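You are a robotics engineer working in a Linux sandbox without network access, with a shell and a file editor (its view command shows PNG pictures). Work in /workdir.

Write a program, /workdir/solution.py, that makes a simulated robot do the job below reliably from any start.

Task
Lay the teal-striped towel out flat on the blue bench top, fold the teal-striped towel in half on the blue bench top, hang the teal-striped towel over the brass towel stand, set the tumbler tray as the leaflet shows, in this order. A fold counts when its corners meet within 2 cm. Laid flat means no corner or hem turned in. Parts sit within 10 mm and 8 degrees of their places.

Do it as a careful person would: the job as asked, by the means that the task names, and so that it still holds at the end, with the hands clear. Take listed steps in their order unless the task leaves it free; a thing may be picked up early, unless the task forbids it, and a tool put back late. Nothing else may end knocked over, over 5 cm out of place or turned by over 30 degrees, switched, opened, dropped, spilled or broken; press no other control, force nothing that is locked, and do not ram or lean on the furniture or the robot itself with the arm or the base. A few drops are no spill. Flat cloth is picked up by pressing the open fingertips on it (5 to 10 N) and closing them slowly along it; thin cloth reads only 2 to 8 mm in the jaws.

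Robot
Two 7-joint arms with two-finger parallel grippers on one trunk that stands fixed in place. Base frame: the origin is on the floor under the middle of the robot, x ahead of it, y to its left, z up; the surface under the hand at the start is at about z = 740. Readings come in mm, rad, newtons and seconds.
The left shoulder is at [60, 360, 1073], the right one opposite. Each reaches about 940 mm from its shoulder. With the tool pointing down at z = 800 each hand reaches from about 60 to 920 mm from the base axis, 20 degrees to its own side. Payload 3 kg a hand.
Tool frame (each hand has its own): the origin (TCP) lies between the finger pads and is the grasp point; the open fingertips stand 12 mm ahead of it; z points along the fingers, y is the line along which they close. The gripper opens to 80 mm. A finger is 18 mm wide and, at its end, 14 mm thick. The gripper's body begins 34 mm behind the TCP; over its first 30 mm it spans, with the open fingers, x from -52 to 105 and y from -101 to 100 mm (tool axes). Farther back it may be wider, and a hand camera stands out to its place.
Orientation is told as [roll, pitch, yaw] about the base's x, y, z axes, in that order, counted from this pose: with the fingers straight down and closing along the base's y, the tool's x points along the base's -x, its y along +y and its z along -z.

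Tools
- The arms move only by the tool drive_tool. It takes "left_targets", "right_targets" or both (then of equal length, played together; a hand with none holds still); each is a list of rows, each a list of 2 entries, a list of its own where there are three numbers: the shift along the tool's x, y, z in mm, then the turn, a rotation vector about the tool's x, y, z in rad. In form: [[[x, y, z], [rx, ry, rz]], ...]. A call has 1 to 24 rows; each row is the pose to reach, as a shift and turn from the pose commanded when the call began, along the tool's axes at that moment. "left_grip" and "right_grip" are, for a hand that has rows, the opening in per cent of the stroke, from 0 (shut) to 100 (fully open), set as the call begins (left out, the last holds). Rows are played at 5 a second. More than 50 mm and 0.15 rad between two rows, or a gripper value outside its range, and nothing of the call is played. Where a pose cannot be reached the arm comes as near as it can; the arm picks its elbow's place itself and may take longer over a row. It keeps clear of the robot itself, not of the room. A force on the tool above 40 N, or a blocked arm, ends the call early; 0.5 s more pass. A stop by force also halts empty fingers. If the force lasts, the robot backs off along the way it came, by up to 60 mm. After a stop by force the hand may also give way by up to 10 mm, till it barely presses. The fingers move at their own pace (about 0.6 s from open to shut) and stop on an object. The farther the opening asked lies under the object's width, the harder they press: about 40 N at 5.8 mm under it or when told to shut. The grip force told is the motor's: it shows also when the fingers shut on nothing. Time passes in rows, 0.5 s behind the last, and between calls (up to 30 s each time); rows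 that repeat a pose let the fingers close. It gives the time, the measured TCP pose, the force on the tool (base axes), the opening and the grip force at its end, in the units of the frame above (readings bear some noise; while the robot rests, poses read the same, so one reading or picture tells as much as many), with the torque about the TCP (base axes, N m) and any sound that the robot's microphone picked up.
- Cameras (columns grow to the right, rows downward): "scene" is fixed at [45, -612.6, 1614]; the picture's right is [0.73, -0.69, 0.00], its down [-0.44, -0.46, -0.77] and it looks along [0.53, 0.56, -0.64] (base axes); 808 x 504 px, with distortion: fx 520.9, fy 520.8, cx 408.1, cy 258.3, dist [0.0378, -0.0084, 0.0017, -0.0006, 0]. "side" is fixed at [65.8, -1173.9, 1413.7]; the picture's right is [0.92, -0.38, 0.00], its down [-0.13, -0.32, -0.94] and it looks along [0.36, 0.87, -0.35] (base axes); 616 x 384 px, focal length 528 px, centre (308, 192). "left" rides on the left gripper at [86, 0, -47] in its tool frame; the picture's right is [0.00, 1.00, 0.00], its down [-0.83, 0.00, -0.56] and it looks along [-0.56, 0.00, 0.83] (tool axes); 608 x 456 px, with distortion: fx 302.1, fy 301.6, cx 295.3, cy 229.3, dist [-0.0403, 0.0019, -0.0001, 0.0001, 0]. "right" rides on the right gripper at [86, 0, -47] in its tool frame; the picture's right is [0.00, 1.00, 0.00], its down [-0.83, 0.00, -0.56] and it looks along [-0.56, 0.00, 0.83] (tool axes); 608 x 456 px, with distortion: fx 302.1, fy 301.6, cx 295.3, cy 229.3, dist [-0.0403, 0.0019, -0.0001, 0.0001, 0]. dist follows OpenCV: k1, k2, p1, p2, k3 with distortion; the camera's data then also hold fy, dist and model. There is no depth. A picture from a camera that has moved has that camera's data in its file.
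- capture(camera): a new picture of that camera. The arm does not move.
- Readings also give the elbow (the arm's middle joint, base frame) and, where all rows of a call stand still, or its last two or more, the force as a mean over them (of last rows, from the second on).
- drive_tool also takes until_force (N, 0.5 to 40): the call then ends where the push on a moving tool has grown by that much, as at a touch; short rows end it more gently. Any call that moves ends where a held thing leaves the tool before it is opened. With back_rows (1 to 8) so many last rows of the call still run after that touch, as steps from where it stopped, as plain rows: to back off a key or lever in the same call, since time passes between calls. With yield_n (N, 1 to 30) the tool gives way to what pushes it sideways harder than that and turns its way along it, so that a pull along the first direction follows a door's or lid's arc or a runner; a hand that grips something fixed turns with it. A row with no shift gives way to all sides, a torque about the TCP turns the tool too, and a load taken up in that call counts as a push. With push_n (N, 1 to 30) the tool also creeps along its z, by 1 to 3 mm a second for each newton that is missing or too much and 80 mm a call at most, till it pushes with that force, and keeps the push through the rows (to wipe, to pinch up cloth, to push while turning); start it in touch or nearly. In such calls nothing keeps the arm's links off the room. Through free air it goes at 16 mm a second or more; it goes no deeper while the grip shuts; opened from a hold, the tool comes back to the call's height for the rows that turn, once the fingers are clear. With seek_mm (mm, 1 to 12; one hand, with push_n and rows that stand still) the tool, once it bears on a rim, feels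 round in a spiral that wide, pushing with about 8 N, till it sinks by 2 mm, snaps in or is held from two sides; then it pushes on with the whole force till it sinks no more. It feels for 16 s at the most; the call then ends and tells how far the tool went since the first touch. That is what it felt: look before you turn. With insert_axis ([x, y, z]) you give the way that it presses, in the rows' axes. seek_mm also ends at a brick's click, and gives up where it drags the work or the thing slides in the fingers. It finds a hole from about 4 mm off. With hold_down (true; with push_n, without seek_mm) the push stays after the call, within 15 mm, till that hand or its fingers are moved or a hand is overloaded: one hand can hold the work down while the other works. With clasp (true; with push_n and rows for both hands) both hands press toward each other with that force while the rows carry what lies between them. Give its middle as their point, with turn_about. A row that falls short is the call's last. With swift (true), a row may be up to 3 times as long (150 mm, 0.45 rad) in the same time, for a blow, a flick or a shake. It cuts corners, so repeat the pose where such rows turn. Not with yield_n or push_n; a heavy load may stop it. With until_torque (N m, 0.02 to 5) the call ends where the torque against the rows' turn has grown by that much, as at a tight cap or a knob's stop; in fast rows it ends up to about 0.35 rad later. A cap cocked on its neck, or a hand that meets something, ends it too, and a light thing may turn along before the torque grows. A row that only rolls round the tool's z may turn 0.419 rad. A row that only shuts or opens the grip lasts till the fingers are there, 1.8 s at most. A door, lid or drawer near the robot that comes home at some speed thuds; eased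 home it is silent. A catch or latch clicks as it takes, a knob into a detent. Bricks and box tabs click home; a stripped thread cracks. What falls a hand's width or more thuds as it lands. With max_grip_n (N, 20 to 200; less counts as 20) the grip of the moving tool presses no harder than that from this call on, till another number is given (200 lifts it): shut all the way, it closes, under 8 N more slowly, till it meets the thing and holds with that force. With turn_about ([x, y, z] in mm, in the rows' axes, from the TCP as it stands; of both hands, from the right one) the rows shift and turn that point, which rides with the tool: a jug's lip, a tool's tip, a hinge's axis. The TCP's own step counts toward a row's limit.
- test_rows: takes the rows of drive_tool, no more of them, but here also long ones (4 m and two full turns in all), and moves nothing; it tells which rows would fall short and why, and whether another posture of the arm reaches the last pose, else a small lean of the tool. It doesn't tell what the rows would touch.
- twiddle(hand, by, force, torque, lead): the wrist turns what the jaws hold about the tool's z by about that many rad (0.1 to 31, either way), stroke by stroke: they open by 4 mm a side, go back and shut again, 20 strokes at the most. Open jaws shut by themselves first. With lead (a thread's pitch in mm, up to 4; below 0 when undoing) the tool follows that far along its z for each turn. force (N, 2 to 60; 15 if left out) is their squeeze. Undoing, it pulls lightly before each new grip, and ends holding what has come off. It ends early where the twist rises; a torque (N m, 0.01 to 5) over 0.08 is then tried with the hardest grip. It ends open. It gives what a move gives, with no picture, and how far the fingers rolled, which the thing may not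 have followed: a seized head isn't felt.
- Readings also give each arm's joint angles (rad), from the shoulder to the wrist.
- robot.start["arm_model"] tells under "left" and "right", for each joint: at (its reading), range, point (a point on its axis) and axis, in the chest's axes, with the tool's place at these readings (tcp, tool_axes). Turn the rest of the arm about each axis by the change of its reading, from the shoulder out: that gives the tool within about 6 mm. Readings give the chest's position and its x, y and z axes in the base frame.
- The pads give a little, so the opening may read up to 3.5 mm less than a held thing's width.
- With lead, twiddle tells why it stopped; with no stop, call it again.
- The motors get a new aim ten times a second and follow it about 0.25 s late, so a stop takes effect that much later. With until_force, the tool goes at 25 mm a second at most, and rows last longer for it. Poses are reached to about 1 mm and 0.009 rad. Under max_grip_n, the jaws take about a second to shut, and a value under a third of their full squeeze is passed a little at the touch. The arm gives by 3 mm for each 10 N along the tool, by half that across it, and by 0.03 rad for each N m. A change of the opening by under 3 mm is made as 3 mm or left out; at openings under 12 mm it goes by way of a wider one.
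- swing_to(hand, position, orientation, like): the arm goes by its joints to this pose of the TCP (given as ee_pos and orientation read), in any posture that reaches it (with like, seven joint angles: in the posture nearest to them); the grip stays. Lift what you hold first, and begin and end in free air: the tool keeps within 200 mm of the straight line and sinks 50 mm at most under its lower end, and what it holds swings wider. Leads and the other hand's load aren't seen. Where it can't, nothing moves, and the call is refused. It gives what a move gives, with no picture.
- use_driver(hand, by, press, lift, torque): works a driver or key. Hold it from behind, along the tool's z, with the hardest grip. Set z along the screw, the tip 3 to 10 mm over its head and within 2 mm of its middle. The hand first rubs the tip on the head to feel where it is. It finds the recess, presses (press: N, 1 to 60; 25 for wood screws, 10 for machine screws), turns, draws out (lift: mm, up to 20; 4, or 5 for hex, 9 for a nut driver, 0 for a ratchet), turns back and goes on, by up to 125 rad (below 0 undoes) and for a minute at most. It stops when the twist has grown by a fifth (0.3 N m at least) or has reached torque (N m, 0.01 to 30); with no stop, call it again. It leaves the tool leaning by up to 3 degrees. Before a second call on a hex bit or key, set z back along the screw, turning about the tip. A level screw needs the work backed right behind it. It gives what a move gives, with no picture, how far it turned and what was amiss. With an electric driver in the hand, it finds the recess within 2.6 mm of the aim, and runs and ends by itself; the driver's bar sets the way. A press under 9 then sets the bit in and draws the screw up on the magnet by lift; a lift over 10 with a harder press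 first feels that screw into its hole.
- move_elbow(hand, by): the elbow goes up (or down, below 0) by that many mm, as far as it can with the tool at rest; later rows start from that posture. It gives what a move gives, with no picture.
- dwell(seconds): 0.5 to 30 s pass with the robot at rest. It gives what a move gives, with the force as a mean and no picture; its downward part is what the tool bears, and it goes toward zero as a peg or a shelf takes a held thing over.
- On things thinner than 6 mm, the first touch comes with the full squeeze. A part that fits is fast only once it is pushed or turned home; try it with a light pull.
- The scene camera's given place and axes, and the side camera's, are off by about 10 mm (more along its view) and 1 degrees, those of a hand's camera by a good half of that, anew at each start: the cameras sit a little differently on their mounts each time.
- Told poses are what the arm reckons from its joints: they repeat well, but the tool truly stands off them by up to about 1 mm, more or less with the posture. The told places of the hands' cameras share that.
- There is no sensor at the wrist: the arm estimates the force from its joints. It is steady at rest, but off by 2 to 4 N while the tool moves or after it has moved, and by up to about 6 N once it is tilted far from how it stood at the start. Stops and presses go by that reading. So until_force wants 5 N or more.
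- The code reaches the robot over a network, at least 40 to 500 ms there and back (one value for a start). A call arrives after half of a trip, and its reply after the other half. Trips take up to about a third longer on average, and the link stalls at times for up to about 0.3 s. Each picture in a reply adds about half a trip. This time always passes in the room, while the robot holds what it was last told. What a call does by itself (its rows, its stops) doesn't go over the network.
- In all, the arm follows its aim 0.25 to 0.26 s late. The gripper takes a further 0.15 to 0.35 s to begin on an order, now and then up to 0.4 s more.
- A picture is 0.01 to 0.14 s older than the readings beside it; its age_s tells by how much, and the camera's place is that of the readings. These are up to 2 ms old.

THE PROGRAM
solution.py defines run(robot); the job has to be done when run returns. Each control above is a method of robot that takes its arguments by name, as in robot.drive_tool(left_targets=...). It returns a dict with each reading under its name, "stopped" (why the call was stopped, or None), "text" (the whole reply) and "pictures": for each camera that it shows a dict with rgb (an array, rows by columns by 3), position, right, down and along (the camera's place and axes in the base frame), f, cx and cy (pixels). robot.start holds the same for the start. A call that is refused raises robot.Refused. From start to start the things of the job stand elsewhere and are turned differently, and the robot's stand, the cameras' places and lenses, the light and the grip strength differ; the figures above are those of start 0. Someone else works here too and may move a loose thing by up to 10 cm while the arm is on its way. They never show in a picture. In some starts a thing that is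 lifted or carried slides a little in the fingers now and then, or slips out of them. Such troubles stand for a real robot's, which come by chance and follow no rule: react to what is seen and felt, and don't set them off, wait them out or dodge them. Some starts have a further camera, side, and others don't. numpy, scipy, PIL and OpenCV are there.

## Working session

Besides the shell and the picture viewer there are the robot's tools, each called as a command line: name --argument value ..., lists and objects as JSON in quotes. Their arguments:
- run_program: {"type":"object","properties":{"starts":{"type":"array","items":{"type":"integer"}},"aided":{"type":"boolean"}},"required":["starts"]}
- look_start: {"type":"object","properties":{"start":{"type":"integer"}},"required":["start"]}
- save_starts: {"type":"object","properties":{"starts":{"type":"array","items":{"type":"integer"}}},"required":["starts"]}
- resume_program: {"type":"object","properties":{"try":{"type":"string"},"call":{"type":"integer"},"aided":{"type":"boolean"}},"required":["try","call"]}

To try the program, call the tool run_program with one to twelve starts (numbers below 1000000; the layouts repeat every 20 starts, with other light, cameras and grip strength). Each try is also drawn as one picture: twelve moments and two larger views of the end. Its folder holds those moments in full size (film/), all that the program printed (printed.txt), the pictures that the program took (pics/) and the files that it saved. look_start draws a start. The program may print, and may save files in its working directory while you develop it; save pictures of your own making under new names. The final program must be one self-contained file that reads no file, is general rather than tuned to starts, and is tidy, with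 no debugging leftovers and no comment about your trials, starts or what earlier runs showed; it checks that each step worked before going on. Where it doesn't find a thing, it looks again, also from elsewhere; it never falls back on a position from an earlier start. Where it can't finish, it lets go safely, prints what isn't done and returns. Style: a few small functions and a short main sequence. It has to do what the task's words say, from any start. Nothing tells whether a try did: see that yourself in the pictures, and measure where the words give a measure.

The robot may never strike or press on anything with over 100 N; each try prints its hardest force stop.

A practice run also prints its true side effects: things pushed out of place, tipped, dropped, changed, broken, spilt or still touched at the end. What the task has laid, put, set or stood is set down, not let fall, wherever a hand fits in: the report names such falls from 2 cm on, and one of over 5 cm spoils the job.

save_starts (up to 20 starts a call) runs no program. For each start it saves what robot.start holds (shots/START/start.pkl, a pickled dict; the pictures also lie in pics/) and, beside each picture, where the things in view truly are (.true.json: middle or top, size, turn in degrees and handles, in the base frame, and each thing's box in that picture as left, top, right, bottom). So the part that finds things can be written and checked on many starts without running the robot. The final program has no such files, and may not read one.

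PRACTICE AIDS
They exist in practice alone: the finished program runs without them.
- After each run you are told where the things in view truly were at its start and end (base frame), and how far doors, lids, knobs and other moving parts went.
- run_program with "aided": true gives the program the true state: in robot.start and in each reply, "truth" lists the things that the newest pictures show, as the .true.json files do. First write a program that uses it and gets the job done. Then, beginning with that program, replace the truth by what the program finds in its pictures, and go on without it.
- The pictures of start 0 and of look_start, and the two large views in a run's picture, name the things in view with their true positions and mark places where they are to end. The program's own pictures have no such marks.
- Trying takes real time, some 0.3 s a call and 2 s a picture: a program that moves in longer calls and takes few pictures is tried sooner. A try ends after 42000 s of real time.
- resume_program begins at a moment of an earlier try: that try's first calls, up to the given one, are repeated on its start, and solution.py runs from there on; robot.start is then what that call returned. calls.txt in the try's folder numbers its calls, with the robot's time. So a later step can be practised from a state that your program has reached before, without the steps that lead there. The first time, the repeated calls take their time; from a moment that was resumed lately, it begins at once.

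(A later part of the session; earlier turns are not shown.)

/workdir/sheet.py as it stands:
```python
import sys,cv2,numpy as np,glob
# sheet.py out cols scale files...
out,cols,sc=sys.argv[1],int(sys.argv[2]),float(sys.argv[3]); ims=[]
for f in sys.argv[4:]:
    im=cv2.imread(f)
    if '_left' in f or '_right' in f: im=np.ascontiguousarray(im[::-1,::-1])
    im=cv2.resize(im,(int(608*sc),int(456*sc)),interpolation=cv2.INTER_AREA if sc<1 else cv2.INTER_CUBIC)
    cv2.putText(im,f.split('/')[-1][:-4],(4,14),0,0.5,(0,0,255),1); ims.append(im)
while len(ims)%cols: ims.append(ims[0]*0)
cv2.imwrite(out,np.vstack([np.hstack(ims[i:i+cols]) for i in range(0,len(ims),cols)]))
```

```bash
cd /workdir; for s in 100 101 102 106; do echo == $s; cut -c1-230 runs/021_start$s/log.txt | sed 's/L \[[^]]*\] [0-9.]* //; s/cpu.*//' | grep -v "^  File\|^    [a-z]*(\|^    r = \|^    return\|\^\^" | head -60; done
```

```text
== 100
[ 10.0] survey  R [ 535. -347. 1097.    0.    2.   60.] 79.9 
[ 10.0] CHECKPOINT survey
    locate warm [ 557. -202.   -5.] 15 -> [ 557.2 -199.9   -3.4] 0.86
[ 19.4] inspect rack 1.9994960955842562 R [ 558. -231.  910.   -0.   -6.   90.] 79.9 
[ 19.4] best_pose take a mat [ 558. -178.  818.    0.    0.   -3.] R [ 558. -231.  910.   -0.   -6.   90.] 79.9 
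[ 32.3] lift True R [ 558. -178.  920.   -0.    0.   -3.] 5.1 
[ 32.3] take_mat [-22] R [ 558. -178.  920.   -0.    0.   -3.] 5.1 
    locate tray [ 405. -218.   98.] 15 -> [ 404.9 -219.8   97.8] 0.87
[ 34.6] inspect tray 1.6199340609967408 R [ 353. -247.  961.    0.   -6.   30.] 5.1 
[ 34.6] best_pose lay a mat [ 406. -257.  801.  -43.    0.   30.] R [ 353. -247.  961.    0.   -6.   30.] 5.1 
    [41.3] stop/sound: stopped in row 6 (right hand): the force on the tool changed by as much as was asked; the commanded pose now lies on the row's line, as far along as the tool got []
[ 41.3] set_down  R [ 405. -256.  800.  -43.    0.   30.] 5.1 
[ 47.8] lay_mat  R [ 395. -240.  920.  -43.    0.   30.] 76.1 
    locate tray [ 405. -220.   98.] 15 -> [ 405.2 -219.9   97.8] 0.88
[ 50.5] inspect tray 0.3302678550489653 R [ 377. -285.  928.    0.   -6.   30.] 76.1 
    locate mat [ 412. -266.    0.] 45 -> [ 412.6 -266.1    0. ] 0.61
[ 50.5] seat_mat  R [ 377. -285.  928.    0.   -6.   30.] 76.1 
    locate warm [ 557. -200.   -3.] 15 -> [ 561.2 -198.2   -3.3] 0.86
[ 54.0] inspect rack 4.3192874885185795 R [ 557. -230.  909.    0.   -6.   90.] 76.1 
[ 54.0] best_pose take a mat [ 560. -220.  818.    0.    0.   -3.] R [ 557. -230.  909.    0.   -6.   90.] 76.1 
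    locate warm [ 561. -198.   -3.] 15 -> [ 559.9 -198.8   -0.5] 0.84
[ 63.2] inspect rack 1.4512765307030344 R [ 561. -228.  911.    0.   -6.   90.] 24.6 
[ 63.2] best_pose take a mat [ 560. -221.  818.    0.    0.   -1.] R [ 561. -228.  911.    0.   -6.   90.] 24.6 
[ 76.1] lift True R [ 559. -220.  920.   -0.   -0.   -1.] 5.1 
[ 76.1] take_mat [] R [ 559. -220.  920.   -0.   -0.   -1.] 5.1 
    locate tray [ 405. -220.   98.] 15 -> [ 404.8 -220.2   97.8] 0.85
[ 78.4] inspect tray 0.5004509443305375 R [ 354. -250.  962.    0.   -6.   30.] 5.1 
[ 78.4] best_pose lay a mat [ 393. -164.  801.  -43.    0.   30.] R [ 354. -250.  962.    0.   -6.   30.] 5.1 
    [84.5] stop/sound: stopped in row 4 (right hand): the force on the tool changed by as much as was asked; the commanded pose now lies on the row's line, as far along as the tool got []
[ 84.5] set_down  R [ 393. -165.  807.  -43.    0.   30.] 5.1 
[ 90.7] lay_mat  R [ 384. -148.  920.  -43.    0.   30.] 75.9 
    locate tray [ 405. -220.   98.] 15 -> [ 404.8 -219.6   97.8] 0.91
[ 93.4] inspect tray 0.5276843476292186 R [ 364. -193.  927.    0.   -6.   30.] 75.9 
    locate mat [ 398. -173.    0.] 45 -> [ 398.8 -172.8    0. ] 0.65
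[ 93.4] seat_mat  R [ 364. -193.  927.    0.   -6.   30.] 75.9 
[ 93.4] best_pose take a glass [ 539. -311.  803.    0.    0.   30.] R [ 364. -193.  927.    0.   -6.   30.] 75.9 
    locate green [ 539. -311.    0.] 15 -> [ 557.1 -304.1    0. ] 0.75
[ 95.9] inspect green 19.719655017809878 R [ 539. -311.  920.    0.    0.   30.] 79.9 
[ 95.9] best_pose take a glass [ 557. -304.  803.    0.    0.   30.] R [ 539. -311.  920.    0.    0.   30.] 79.9 
    locate green [ 557. -304.    0.] 15 -> [ 557.1 -303.7    0. ] 0.76
[ 97.6] inspect green 0.430299073842491 R [ 557. -303.  920.   -1.    0.   30.] 79.9 
[109.0] lift False R [ 557. -303.  920.   -0.   -0.   30.] 79.7 
[109.0] best_pose take a glass [ 557. -304.  803.    0.    0.   30.] R [ 557. -303.  920.   -0.   -0.   30.] 79.7 
    locate green [ 557. -304.    0.] 15 -> [ 543.9 -313.5    0. ] 0.80
[110.3] inspect green 16.392170120750123 R [ 557. -303.  920.    0.   -0.   30.] 79.7 
[110.3] best_pose take a glass [ 544. -313.  803.    0.    0.   30.] R [ 557. -303.  920.    0.   -0.   30.] 79.7 
    locate green [ 544. -313.    0.] 15 -> [ 546.4 -308.5    0. ] 0.78
[112.2] inspect green 5.535293098588817 R [ 544. -314.  919.    0.    0.   30.] 79.7 
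[124.5] lift False R [ 548. -309.  920.   -0.    0.   30.] 79.9 
[124.5] SETBACK the green glass was not picked up set_tray>set_glass>take_glass
[124.5] Traceback (most recent call last):
    set_tray(cell); cell.park('right'); tell(cell, 'DONE')
    set_glass(cell, colour, side)
    take_glass(cell, colour)
    raise Setback("the %s glass was not picked up" % colour)
<run_path>.Setback: the green glass was not picked up

== 101
[ 12.5] survey  R [ 535. -348. 1097.    0.    2.   60.] 80.0 
[ 12.5] CHECKPOINT survey
    locate warm [ 720. -203.   20.] 15 -> [ 719.3 -198.5   20.6] 0.82
[ 25.1] inspect rack 4.633979295657198 R [ 729. -231.  911.   -1.   -6.  105.] 80.0 
[ 25.1] best_pose take a mat [ 712. -178.  818.    0.    0.   21.] R [ 729. -231.  911.   -1.   -6.  105.] 80.0 
    locate warm [ 719. -198.   21.] 15 -> [ 719.3 -198.4   20.9] 0.84
[ 36.2] inspect rack 0.04624635128891441 R [ 727. -226.  910.    0.   -6.  105.] 23.9 
[ 36.2] best_pose take a mat [ 712. -178.  818.    0.    0.   21.] R [ 727. -226.  910.    0.   -6.  105.] 23.9 
    locate warm [ 719. -198.   21.] 15 -> [ 720.3 -201.1   20. ] 0.83
[ 46.8] inspect rack 2.83002132319809 R [ 728. -227.  910.    0.   -6.  105.] 23.9 
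[ 46.8] best_pose take a mat [ 713. -180.  818.    0.    0.   20.] R [ 728. -227.  910.    0.   -6.  105.] 23.9 
[ 62.0] lift True R [ 712. -181.  920.    0.    0.   20.] 5.0 
[ 62.0] take_mat [-22] R [ 712. -181.  920.    0.    0.   20.] 5.0 
    locate tray [ 480. -163.   85.] 15 -> [ 481.1 -163.3   84.3] 0.79
[ 65.5] inspect tray 1.3301639479353753 R [ 428. -193.  961.    0.   -6.   30.] 4.7 
[ 65.5] best_pose lay a mat [ 482. -220.  801.   43.    0.   30.] R [ 428. -193.  961.    0.   -6.   30.] 4.7 
    [73.5] stop/sound: stopped in row 5 (right hand): the force on the tool changed by as much as was asked; the commanded pose now lies on the row's line, as far along as the tool got []
[ 73.5] set_down  R [ 481. -220.  805.   43.    0.   30.] 4.7 
[ 81.1] lay_mat  R [ 491. -238.  919.   43.    0.   30.] 76.0 
    locate tray [ 481. -163.   84.] 15 -> [ 479.2 -163.3   85.4] 0.83
[ 84.6] inspect tray 1.8158392903397385 R [ 442. -230.  928.    0.   -6.   30.] 76.0 
    locate mat [ 475. -210.    0.] 45 -> [ 473.9 -208.9    0. ] 0.64
[ 84.6] seat_mat  R [ 442. -230.  928.    0.   -6.   30.] 76.0 
    locate warm [ 720. -201.   20.] 15 -> [ 719.6 -197.3   19.9] 0.91
[ 89.7] inspect rack 3.849307566435587 R [ 728. -230.  909.    0.   -6.  105.] 76.0 
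[ 89.7] best_pose take a mat [ 727. -218.  818.    0.    0.   20.] R [ 728. -230.  909.    0.   -6.  105.] 76.0 
    locate warm [ 720. -197.   20.] 15 -> [ 719.6 -197.8   19.9] 0.89
[100.5] inspect rack 0.44733593950755335 R [ 727. -226.  910.    0.   -6.  105.] 23.9 
[100.5] best_pose take a mat [ 727. -218.  818.    0.    0.   20.] R [ 727. -226.  910.    0.   -6.  105.] 23.9 
    locate warm [ 720. -198.   20.] 15 -> [ 721.4 -198.4   16.1] 0.90
[111.3] inspect rack 1.9125725760436718 R [ 727. -226.  910.   -0.   -6.  105.] 23.9 
[111.3] best_pose take a mat [ 727. -220.  818.    0.    0.  196.] R [ 727. -226.  910.   -0.   -6.  105.] 23.9 
[127.1] lift True R [ 727. -220.  920.    0.    0.  196.] 5.0 
[127.1] take_mat [] R [ 727. -220.  920.    0.    0.  196.] 5.0 
    locate tray [ 479. -163.   85.] 15 -> [ 479.5 -163.7   85.1] 0.78
[134.6] inspect tray 0.46120593916603675 R [ 428. -193.  962.    0.   -6.   30.] 5.0 
[134.6] best_pose lay a mat [ 489. -126.  801.   43.    0.   30.] R [ 428. -193.  962.    0.   -6.   30.] 5.0 
    [140.5] stop/sound: stopped in row 5 (right hand): the held thing left the tool; the commanded pose is now the measured one []
[140.5] SETBACK stopped in row 5 (right hand): the held thing left the tool; the commanded pose is now the measured one set_tray>lay_mat>set_down>move
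[140.5] Traceback (most recent call last):
    set_tray(cell); cell.park('right'); tell(cell, 'DONE')
    lay_mat(cell, side)
    set_down(cell, pose, 4)
    cell.move({"right": [shifted(pose, dz=12)]}, step=25)
    raise Setback(self.state["stopped"])
<run_path>.Setback: stopped in row 5 (right hand): the held thing left the tool; the commanded pose is now the measured one

== 102
[  8.2] survey  R [ 535. -347. 1097.   -0.    2.   60.] 79.9 
[  8.2] CHECKPOINT survey
    locate warm [ 687. -341.   -0.] 15 -> [ 688.2 -336.6    0.6] 0.88
[ 16.5] inspect rack 4.70090295798836 R [ 686. -370.  909.    1.   -6.   90.] 79.9 
[ 16.5] best_pose take a mat [ 688. -315.  818.    0.    0.    1.] R [ 686. -370.  909.    1.   -6.   90.] 79.9 
[ 27.4] lift True R [ 687. -315.  920.   -0.    0.    1.] 5.0 
[ 27.4] take_mat [-22] R [ 687. -315.  920.   -0.    0.    1.] 5.0 
    locate tray [ 424. -335.   79.] 15 -> [ 424.  -336.2   79.1] 0.86
[ 29.9] inspect tray 0.8573908652108465 R [ 373. -365.  960.    0.   -6.   30.] 5.0 
[ 29.9] best_pose lay a mat [ 421. -392.  801.   43.    0.   30.] R [ 373. -365.  960.    0.   -6.   30.] 5.0 
    [35.6] stop/sound: stopped in row 5 (right hand): the force on the tool changed by as much as was asked; the commanded pose now lies on the row's line, as far along as the tool got []
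[ 35.6] set_down  R [ 421. -392.  799.   43.   -0.   30.] 5.0 
[ 41.6] lay_mat  R [ 431. -409.  920.   43.   -0.   30.] 76.3 
    locate tray [ 424. -336.   79.] 15 -> [ 424.3 -335.9   79.3] 0.88
[ 43.9] inspect tray 0.4447551677482261 R [ 382. -402.  928.   -0.   -6.   30.] 76.3 
    locate mat [ 416. -382.    0.] 45 -> [ 412.8 -383.9    0. ] 0.71
[ 43.9] seat_mat  R [ 382. -402.  928.   -0.   -6.   30.] 76.3 
    locate warm [ 688. -337.    1.] 15 -> [ 692.  -325.6   -6.5] 0.89
[ 46.8] inspect rack 11.712469475350568 R [ 688. -366.  909.    0.   -6.   90.] 76.3 
[ 46.8] best_pose take a mat [ 690. -347.  818.    0.    0.   -7.] R [ 688. -366.  909.    0.   -6.   90.] 76.3 
    locate warm [ 692. -326.   -7.] 15 -> [ 692.4 -327.7   -4.5] 0.89
[ 54.6] inspect rack 2.1929134070406078 R [ 692. -355.  910.    0.   -6.   90.] 24.5 
[ 54.6] best_pose take a mat [ 691. -350.  818.    0.    0.   -5.] R [ 692. -355.  910.    0.   -6.   90.] 24.5 
[ 66.2] lift True R [ 691. -349.  920.    0.   -0.   -4.] 5.0 
[ 66.2] take_mat [] R [ 691. -349.  920.    0.   -0.   -4.] 5.0 
    locate tray [ 424. -336.   79.] 15 -> [ 423.8 -334.3   79.7] 0.82
[ 69.0] inspect tray 1.5944035700529389 R [ 372. -365.  962.    0.   -6.   30.] 5.0 
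[ 69.0] best_pose lay a mat [ 427. -278.  801.  -43.    0.   30.] R [ 372. -365.  962.    0.   -6.   30.] 5.0 
    [74.8] stop/sound: stopped in row 6 (right hand): the force on the tool changed by as much as was asked; the commanded pose now lies on the row's line, as far along as the tool got []
[ 74.8] set_down  R [ 426. -278.  800.  -43.    0.   30.] 5.0 
[ 80.5] lay_mat  R [ 416. -261.  920.  -43.    0.   30.] 76.3 
    locate tray [ 424. -334.   80.] 15 -> [ 423.8 -334.7   79.7] 0.74
[ 82.8] inspect tray 0.3627164806972587 R [ 398. -307.  928.   -0.   -6.   30.] 76.3 
    locate mat [ 432. -288.    0.] 45 -> [ 426.8 -284.2    0. ] 0.70
[ 89.5] slide right  R [ 432. -289.  866.    0.    0.   65.] 0.0 
    locate tray [ 424. -335.   80.] 15 -> [ 423.  -334.5   79.7] 0.78
[ 91.9] inspect tray 0.8219470265362334 R [ 398. -308.  928.    0.   -6.   30.] 0.0 
    locate mat [ 431. -288.    0.] 45 -> [ 428.8 -285.9    0. ] 0.70
[ 91.9] seat_mat  R [ 398. -308.  928.    0.   -6.   30.] 0.0 
[ 91.9] best_pose take a glass [ 565. -385.  803.    0.    0.    0.] R [ 398. -308.  928.    0.   -6.   30.] 0.0 
    locate green [ 565. -385.    0.] 15 -> [ 566.  -384.1    0. ] 0.71
[ 93.8] inspect green 0.9105158325898445 R [ 566. -385.  920.   -0.    0.   -0.] 79.9 
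[101.8] lift True R [ 565. -385.  920.    0.   -0.    0.] 50.8 
[101.8] take_glass green  R [ 565. -385.  920.    0.   -0.    0.] 50.8 
    locate tray [ 423. -335.   80.] 15 -> [ 421.2 -334.3   79.7] 0.65
[103.5] inspect tray 1.8747160555339892 R [ 372. -364.  961.    0.   -6.   30.] 50.8 
[103.5] best_pose set a glass down [ 430. -288.  815.    0.    0.   30.] R [ 372. -364.  961.    0.   -6.   30.] 50.8 
    [108.5] stop/sound: stopped in row 6 (right hand): the force on the tool changed by as much as was asked; the commanded pose now lies on the row's line, as far along as the tool got []
[108.5] set_down  R [ 430. -288.  815.   -0.   -0.   30.] 50.8 
    locate green [ 430. -288.    0.] 15 -> [ 432.1 -285.     0. ] 0.84
[111.5] inspect green 3.9015399180418266 R [ 430. -289.  920.    0.    0.   30.] 71.6 
[111.5] set_glass green  R [ 430. -289.  920.    0.    0.   30.] 71.6 
[111.5] best_pose take a glass [ 661. -440.  803.    0.    0.   30.] R [ 430. -289.  920.    0.    0.   30.] 71.6 
    locate brown [ 661. -440.    0.] 15 -> [ 679.3 -434.2    0. ] 0.77
[114.5] inspect brown 18.80977080258466 R [ 661. -442.  920.    0.    0.   30.] 79.9 
[114.5] best_pose take a glass [ 679. -434.  803.    0.    0.   30.] R [ 661. -442.  920.    0.    0.   30.] 79.9 
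    locate brown [ 679. -434.    0.] 15 -> [ 680.  -425.9    0. ] 0.78
[115.5] inspect brown 8.403732812619815 R [ 678. -434.  920.    0.    0.   30.] 79.9 
[126.4] lift False R [ 680. -426.  920.    0.    0.   30.] 79.9 
[126.4] best_pose take a glass [ 680. -426.  803.    0.    0.   30.] R [ 680. -426.  920.    0.    0.   30.] 79.9 
== 106
[ 10.4] survey  R [ 535. -346. 1097.   -0.    2.   60.] 80.1 
[ 10.4] CHECKPOINT survey
    locate warm [ 397. -346.  -17.] 15 -> [ 398.7 -343.5  -17.3] 0.84
[ 19.1] inspect rack 3.00668835561541 R [ 390. -373.  910.   -0.   -6.   75.] 80.1 
[ 19.1] best_pose take a mat [ 405. -322.  818.    0.    0.  -17.] R [ 390. -373.  910.   -0.   -6.   75.] 80.1 
[ 32.4] lift True R [ 405. -323.  920.    0.   -0.  -18.] 5.2 
[ 32.4] take_mat [-22] R [ 405. -323.  920.    0.   -0.  -18.] 5.2 
    locate tray [ 331. -585.   69.] 15 -> [ 329.5 -587.    68.9] 0.81
[ 35.2] inspect tray 2.4097438036126686 R [ 279. -615.  962.    0.   -6.   30.] 5.2 
[ 35.2] best_pose lay a mat [ 318. -641.  801.   43.    0.   30.] R [ 279. -615.  962.    0.   -6.   30.] 5.2 
    [41.5] stop/sound: stopped in row 5 (right hand): the force on the tool changed by as much as was asked; the commanded pose now lies on the row's line, as far along as the tool got []
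[ 41.5] set_down  R [ 318. -642.  804.   43.    0.   30.] 4.9 
[ 48.2] lay_mat  R [ 328. -660.  919.   43.    0.   30.] 75.9 
    locate tray [ 330. -587.   69.] 15 -> [ 329.5 -587.8   68.9] 0.84
[ 51.0] inspect tray 0.7374478341176086 R [ 278. -651.  928.    0.   -6.   30.] 75.9 
    locate mat [ 313. -632.    0.] 45 -> [ 309.1 -633.1    0. ] 0.67
[ 51.0] seat_mat  R [ 278. -651.  928.    0.   -6.   30.] 75.9 
    locate warm [ 399. -344.  -17.] 15 -> [ 400.2 -336.4  -14.6] 0.90
[ 54.1] inspect rack 7.209543063343673 R [ 392. -372.  911.    0.   -6.   75.] 75.9 
[ 54.1] best_pose take a mat [ 395. -358.  818.    0.    0.  -15.] R [ 392. -372.  911.    0.   -6.   75.] 75.9 
[ 66.6] lift True R [ 394. -359.  920.    0.    0.  -15.] 5.2 
[ 66.6] take_mat [] R [ 394. -359.  920.    0.    0.  -15.] 5.2 
    locate tray [ 329. -588.   69.] 15 -> [ 329.6 -587.4   68.8] 0.79
[ 69.1] inspect tray 0.42666385373027893 R [ 278. -617.  962.    0.   -6.   30.] 5.2 
[ 69.1] best_pose lay a mat [ 352. -553.  801.   43.    0.   30.] R [ 278. -617.  962.    0.   -6.   30.] 5.2 
    [75.9] stop/sound: stopped in row 6 (right hand): the force on the tool changed by as much as was asked; the commanded pose now lies on the row's line, as far along as the tool got []
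[ 75.9] set_down  R [ 352. -554.  799.   43.   -0.   30.] 5.2 
[ 82.1] lay_mat  R [ 363. -572.  920.   43.   -0.   30.] 76.3 
    locate tray [ 330. -587.   69.] 15 -> [ 329.6 -586.4   68.8] 0.72
[ 84.9] inspect tray 0.9718558693608657 R [ 313. -562.  928.   -0.   -6.   30.] 76.3 
    locate mat [ 347. -543.    0.] 45 -> [ 344.5 -546.6    0. ] 0.73
[ 84.9] seat_mat  R [ 313. -562.  928.   -0.   -6.   30.] 76.3 
[ 84.9] best_pose take a glass [ 466. -537.  803.    0.    0.   30.] R [ 313. -562.  928.   -0.   -6.   30.] 76.3 
    locate green [ 466. -537.    0.] 15 -> [ 465.1 -539.3    0. ] 0.76
[ 87.9] inspect green 3.068588424205094 R [ 465. -538.  920.    0.    0.   30.] 80.1 
    [98.2] stop/sound: stopped in row 5 (right hand): the held thing left the tool; the commanded pose is now the measured one ['heard: thud']
[ 98.2] SETBACK stopped in row 5 (right hand): the held thing left the tool; the commanded pose is now the measured one set_tray>set_glass>take_glass>lift>move
[ 98.2] Traceback (most recent call last):
    set_tray(cell); cell.park('right'); tell(cell, 'DONE')
    set_glass(cell, colour, side)
    take_glass(cell, colour)
    if lift(cell, pose, 80, 25, (44, 58)):
    cell.move({"right": [hover(pose)]}, step=25)
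    raise Setback(self.state["stopped"])
<run_path>.Setback: stopped in row 5 (right hand): the held thing left the tool; the commanded pose is now the measured one
```

```bash
cd /workdir && tail -22 runs/021_start102/log.txt | cut -c1-200 | sed 's/L \[[^]]*\] [0-9.]* //; s/cpu.*//' | head -8; ls runs/021_start100/pics/*.png runs/021_start102/pics/*.png runs/021_start101/pics/*.png  runs/021_start106/pics/*.png| grep -v /00 | sed 's/runs.021_start//; s/.pics./:/' | tr '\n' ' '; tail -25 runs/021_start100/calls.txt | cut -c1-150
```

```text
    take_glass(cell, colour)
    ~~~~~~~~~~^^^^^^^^^^^^^^
  File "solution.py", line 1114, in g
    r = f(cell, *a, **k)
  File "solution.py", line 1062, in take_glass
    if lift(cell, pose, 80, 25, (44, 58)):
       ~~~~^^^^^^^^^^^^^^^^^^^^^^^^^^^^^^
  File "solution.py", line 1114, in g
100:011_left.png 100:012_right.png 100:019_right.png 100:024_right.png 100:034_right.png 100:050_right.png 100:055_right.png 100:059_right.png 100:064_right.png 100:069_right.png 100:078_right.png 100:094_right.png 100:098_right.png 100:102_right.png 100:113_right.png 100:118_right.png 100:125_side.png 100:126_left.png 100:127_right.png 101:012_left.png 101:013_right.png 101:021_right.png 101:026_right.png 101:031_right.png 101:036_right.png 101:041_right.png 101:046_right.png 101:056_right.png 101:072_right.png 101:077_right.png 101:082_right.png 101:087_right.png 101:092_right.png 101:096_right.png 101:101_right.png 101:113_right.png 101:118_side.png 101:119_left.png 101:120_right.png 102:011_left.png 102:012_right.png 102:019_right.png 102:024_right.png 102:033_right.png 102:049_right.png 102:053_right.png 102:058_right.png 102:062_right.png 102:067_right.png 102:076_right.png 102:091_right.png 102:104_right.png 102:109_right.png 102:118_right.png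 102:127_right.png 102:132_right.png 102:136_right.png 102:146_right.png 102:150_right.png 102:155_side.png 102:156_left.png 102:157_right.png 106:011_left.png 106:012_right.png 106:020_right.png 106:025_right.png 106:034_right.png 106:050_right.png 106:055_right.png 106:059_right.png 106:069_right.png 106:085_right.png 106:090_right.png 106:097_side.png 106:098_left.png 106:099_right.png 84 96.5 s test_rows
85 96.7 s test_rows
86 97.6 s drive_tool
87 97.8 s capture
88 99.1 s drive_tool
89 101.2 s drive_tool
90 105.1 s drive_tool
91 107.2 s drive_tool
92 109.0 s drive_tool
93 109.2 s test_rows
94 109.4 s test_rows
95 110.3 s drive_tool
96 110.5 s capture
97 110.8 s test_rows
98 111.0 s test_rows
99 112.2 s drive_tool
100 112.4 s capture
101 113.6 s drive_tool
102 115.8 s drive_tool
103 120.9 s drive_tool
104 122.8 s drive_tool
105 124.5 s drive_tool
106 124.7 s capture
107 125.0 s capture
108 125.4 s capture
```

```bash
cd /workdir && R=runs/021_start; python3 sheet.py tmp/s.png 4 0.7 ${R}100/pics/{098,102,113,118}_right.png ${R}102/pics/{132,136,146,157}_right.png ${R}101/pics/{021,026,113,120}_right.png ${R}106/pics/{090,099}_right.png ${R}106/pics/097_side.png ${R}101/pics/118_side.png
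```

```text
(no output)
```

View /workdir/tmp/s.png

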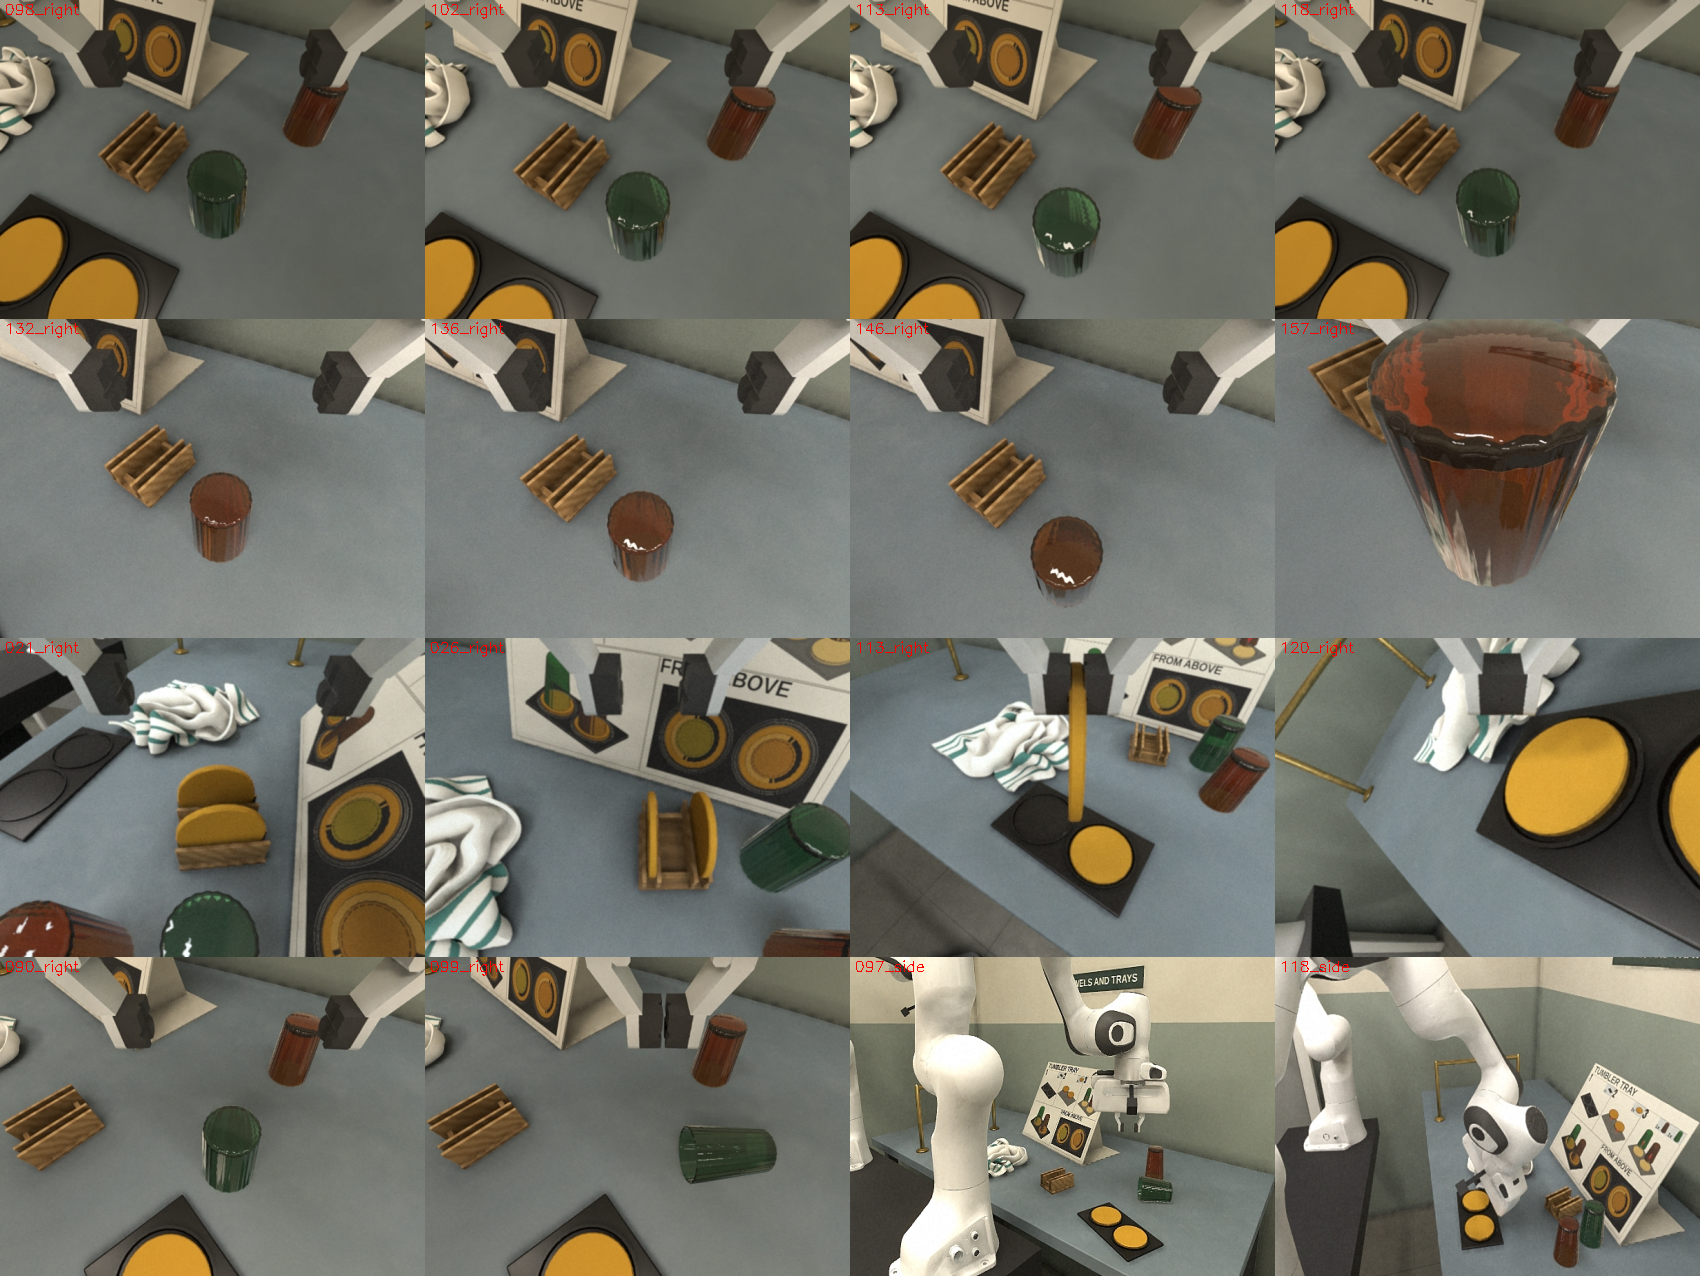

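```bash
cd /workdir && f(){ cut -c1-260 runs/021_start$1/log.txt | sed 's/L \[[^]]*\] [0-9.]* //; s/cpu.*//' | grep -v "^  File\|^    [a-z_]*(\|^    r = \|^    return\|\^\^\|~~~"; }; f 111 | grep "no reach" | cut -c1-200 | sort | uniq -c | sort -rn | head -5; f 111 | grep -v "no reach" | tail -12 | head -8; echo; f 110 | tail -16 | head -12; f 103 | grep -A30 "take a glass" | head -40
```

```text
      1     no reach: right hand would fall short: row 2 (row 2: joint 2, 4 at its end (1 is at the shoulder); short by 7.0 mm and 0.262 rad; no clear posture reaches the last pose from here; it does with the
      1     no reach: right hand would fall short: row 2 (row 2: joint 2, 4 at its end (1 is at the shoulder); short by 2.0 mm and 0.14 rad; no clear posture reaches the last pose from here; it does with the 
      1     no reach: right hand would fall short: row 1, 2, 3 (row 1: joint 2, 4 at its end (1 is at the shoulder); short by 49.0 mm and 0.611 rad; another posture of the arm reaches the last pose)
      1     no reach: right hand would fall short: row 1, 2 (row 1: joint 2, 4 at its end (1 is at the shoulder); short by 32.0 mm and 0.716 rad; another posture of the arm reaches the last pose)
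      1     no reach: right hand would fall short: row 1, 2 (row 1: joint 2, 4 at its end (1 is at the shoulder); short by 31.0 mm and 0.977 rad; another posture of the arm reaches the last pose)
    [39.9] stop/sound: stopped in row 6 (right hand): the force on the tool changed by as much as was asked; the commanded pose now lies on the row's line, as far along as the tool got []
[ 39.9] set_down  R [ 297. -265.  799.  -43.    0.   30.] 5.2 
[ 46.0] lay_mat  R [ 286. -247.  919.  -43.    0.   30.] 76.3 
[ 46.0] SETBACK there is no room to look at the bench set_tray>seat_mat>glance>choose
[ 46.0] Traceback (most recent call last):
    view = glance(cell, ring_spot(cell, side), 260)
    pose = choose([viewpoint(xy, distance, yaw, 30, 10) for yaw in yaws],
                  lambda pose: cell.clearance("right", pose, 80),

    no reach: right hand would fall short: row 2 (row 2: joint 4 at its end (1 is at the shoulder); short by 8.0 mm and 0.0 rad; another posture of the arm reaches the last pose)
    no reach: right hand would fall short: row 2 (row 2: joint 4 at its end (1 is at the shoulder); short by 6.0 mm and 0.0 rad; another posture of the arm reaches the last pose)
    no reach: right hand would fall short: row 2 (row 2: joint 4 at its end (1 is at the shoulder); short by 6.0 mm and 0.0 rad; another posture of the arm reaches the last pose)
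    no reach: right hand would fall short: row 3 (row 3: the arm would meet the robot's body; short by 59.0 mm and 0.0 rad; another posture of the arm reaches the last pose)
    no reach: right hand would fall short: row 3 (row 3: the arm would meet the robot's body; short by 59.0 mm and 0.0 rad; another posture of the arm reaches the last pose)
    no reach: right hand would fall short: row 3 (row 3: the arm would meet the robot's body; short by 76.0 mm and 0.0 rad; another posture of the arm reaches the last pose)
[126.1] SETBACK there is no room to take a glass set_tray>set_glass>take_glass>best_pose>choose
[126.1] Traceback (most recent call last):
    pose = best_pose(cell, poses, 80, [colour], "take a glass")
                  lambda pose: cell.reaches({"right": [hover(pose), pose]}), what)
    raise Setback("there is no room to " + what)
<run_path>.Setback: there is no room to take a glass
[ 91.9] best_pose take a glass [ 676. -288.  803.    0.    0.   75.] R [ 517. -284.  927.    0.   -6.   30.] 76.0 
    locate green [ 676. -288.    0.] 15 -> [ 676.2 -289.6    0. ] 0.80
[ 94.3] inspect green 2.020731251776806 R [ 676. -287.  920.    0.    0.   75.] 80.0 
[103.4] lift True R [ 676. -289.  920.    0.    0.   75.] 50.8 
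[103.4] take_glass green  R [ 676. -289.  920.    0.    0.   75.] 50.8 
    locate tray [ 546. -310.   84.] 15 -> [ 546.8 -310.1   84.5] 0.62
[105.5] inspect tray 0.7816695902198002 R [ 494. -340.  962.   -0.   -6.   30.] 50.8 
[105.5] best_pose set a glass down [ 551. -263.  815.    0.    0.   30.] R [ 494. -340.  962.   -0.   -6.   30.] 50.8 
    [110.4] stop/sound: stopped in row 7 (right hand): the force on the tool changed by as much as was asked; the commanded pose now lies on the row's line, as far along as the tool got []
[110.4] set_down  R [ 551. -263.  814.    0.    0.   30.] 50.8 
    locate green [ 551. -263.    0.] 15 -> [ 556.9 -257.7    0. ] 0.90
[113.3] inspect green 7.940307778274686 R [ 551. -263.  920.    0.    0.   30.] 71.8 
[113.3] best_pose take a glass [ 557. -258.  803.    0.    0.   30.] R [ 551. -263.  920.    0.    0.   30.] 71.8 
    locate green [ 557. -258.    0.] 15 -> [ 556.6 -257.7    0. ] 0.90
[114.7] inspect green 0.32111293313809414 R [ 557. -258.  920.    0.    0.   30.] 79.8 
[122.8] lift True R [ 557. -257.  920.   -0.    0.   30.] 52.2 
[122.8] take_glass green  R [ 557. -257.  920.   -0.    0.   30.] 52.2 
    locate tray [ 547. -310.   85.] 15 -> [ 546.5 -310.7   84.5] 0.61
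[124.3] inspect tray 0.733846058651324 R [ 495. -340.  962.    0.   -6.   30.] 52.2 
[124.3] best_pose set a glass down [ 551. -264.  815.    0.    0.   30.] R [ 495. -340.  962.    0.   -6.   30.] 52.2 
[130.6] set_down  R [ 550. -265.  806.    0.    0.   30.] 52.2 
    locate green [ 551. -264.    0.] 15 -> [ 550.7 -263.5    0. ] 0.88
[133.5] inspect green 0.5784372900773633 R [ 551. -263.  920.    0.    0.   30.] 72.2 
[133.5] set_glass green  R [ 551. -263.  920.    0.    0.   30.] 72.2 
[133.5] best_pose take a glass [ 717. -384.  803.    0.    0.   30.] R [ 551. -263.  920.    0.    0.   30.] 72.2 
    locate brown [ 717. -384.    0.] 15 -> [ 717.4 -384.4    0. ] 0.78
[136.1] inspect brown 0.6094430291960184 R [ 718. -383.  922.   -0.    0.   30.] 80.0 
[145.1] lift True R [ 717. -386.  919.    0.    0.   30.] 50.0 
[145.1] take_glass brown  R [ 717. -386.  919.    0.    0.   30.] 50.0 
    locate tray [ 546. -311.   85.] 15 -> [ 546.5 -311.4   84.1] 0.60
[147.2] inspect tray 0.6721301582205881 R [ 495. -340.  963.   -0.   -6.   30.] 50.0 
[147.2] best_pose set a glass down [ 542. -358.  815.    0.    0.   30.] R [ 495. -340.  963.   -0.   -6.   30.] 50.0 
    [151.5] stop/sound: stopped in row 6 (right hand): the force on the tool changed by as much as was asked; the commanded pose now lies on the row's line, as far along as the tool got []
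[151.5] set_down  R [ 541. -358.  815.    0.    0.   30.] 50.0 
    locate brown [ 542. -358.    0.] 15 -> [ 549.7 -352.9    0. ] 0.98
[154.6] inspect brown 9.55826971873808 R [ 542. -358.  920.   -0.    0.   30.] 72.0 
[154.6] best_pose take a glass [ 550. -353.  803.    0.    0.   75.] R [ 542. -358.  920.   -0.    0.   30.] 72.0 
    locate brown [ 550. -353.    0.] 15 -> [ 542.7 -349.8    0. ] 0.97
[156.8] inspect brown 7.666596810401679 R [ 549. -353.  920.   -0.    0.   75.] 80.0 
[164.8] lift True R [ 542. -350.  920.    0.   -0.   75.] 52.0 
```

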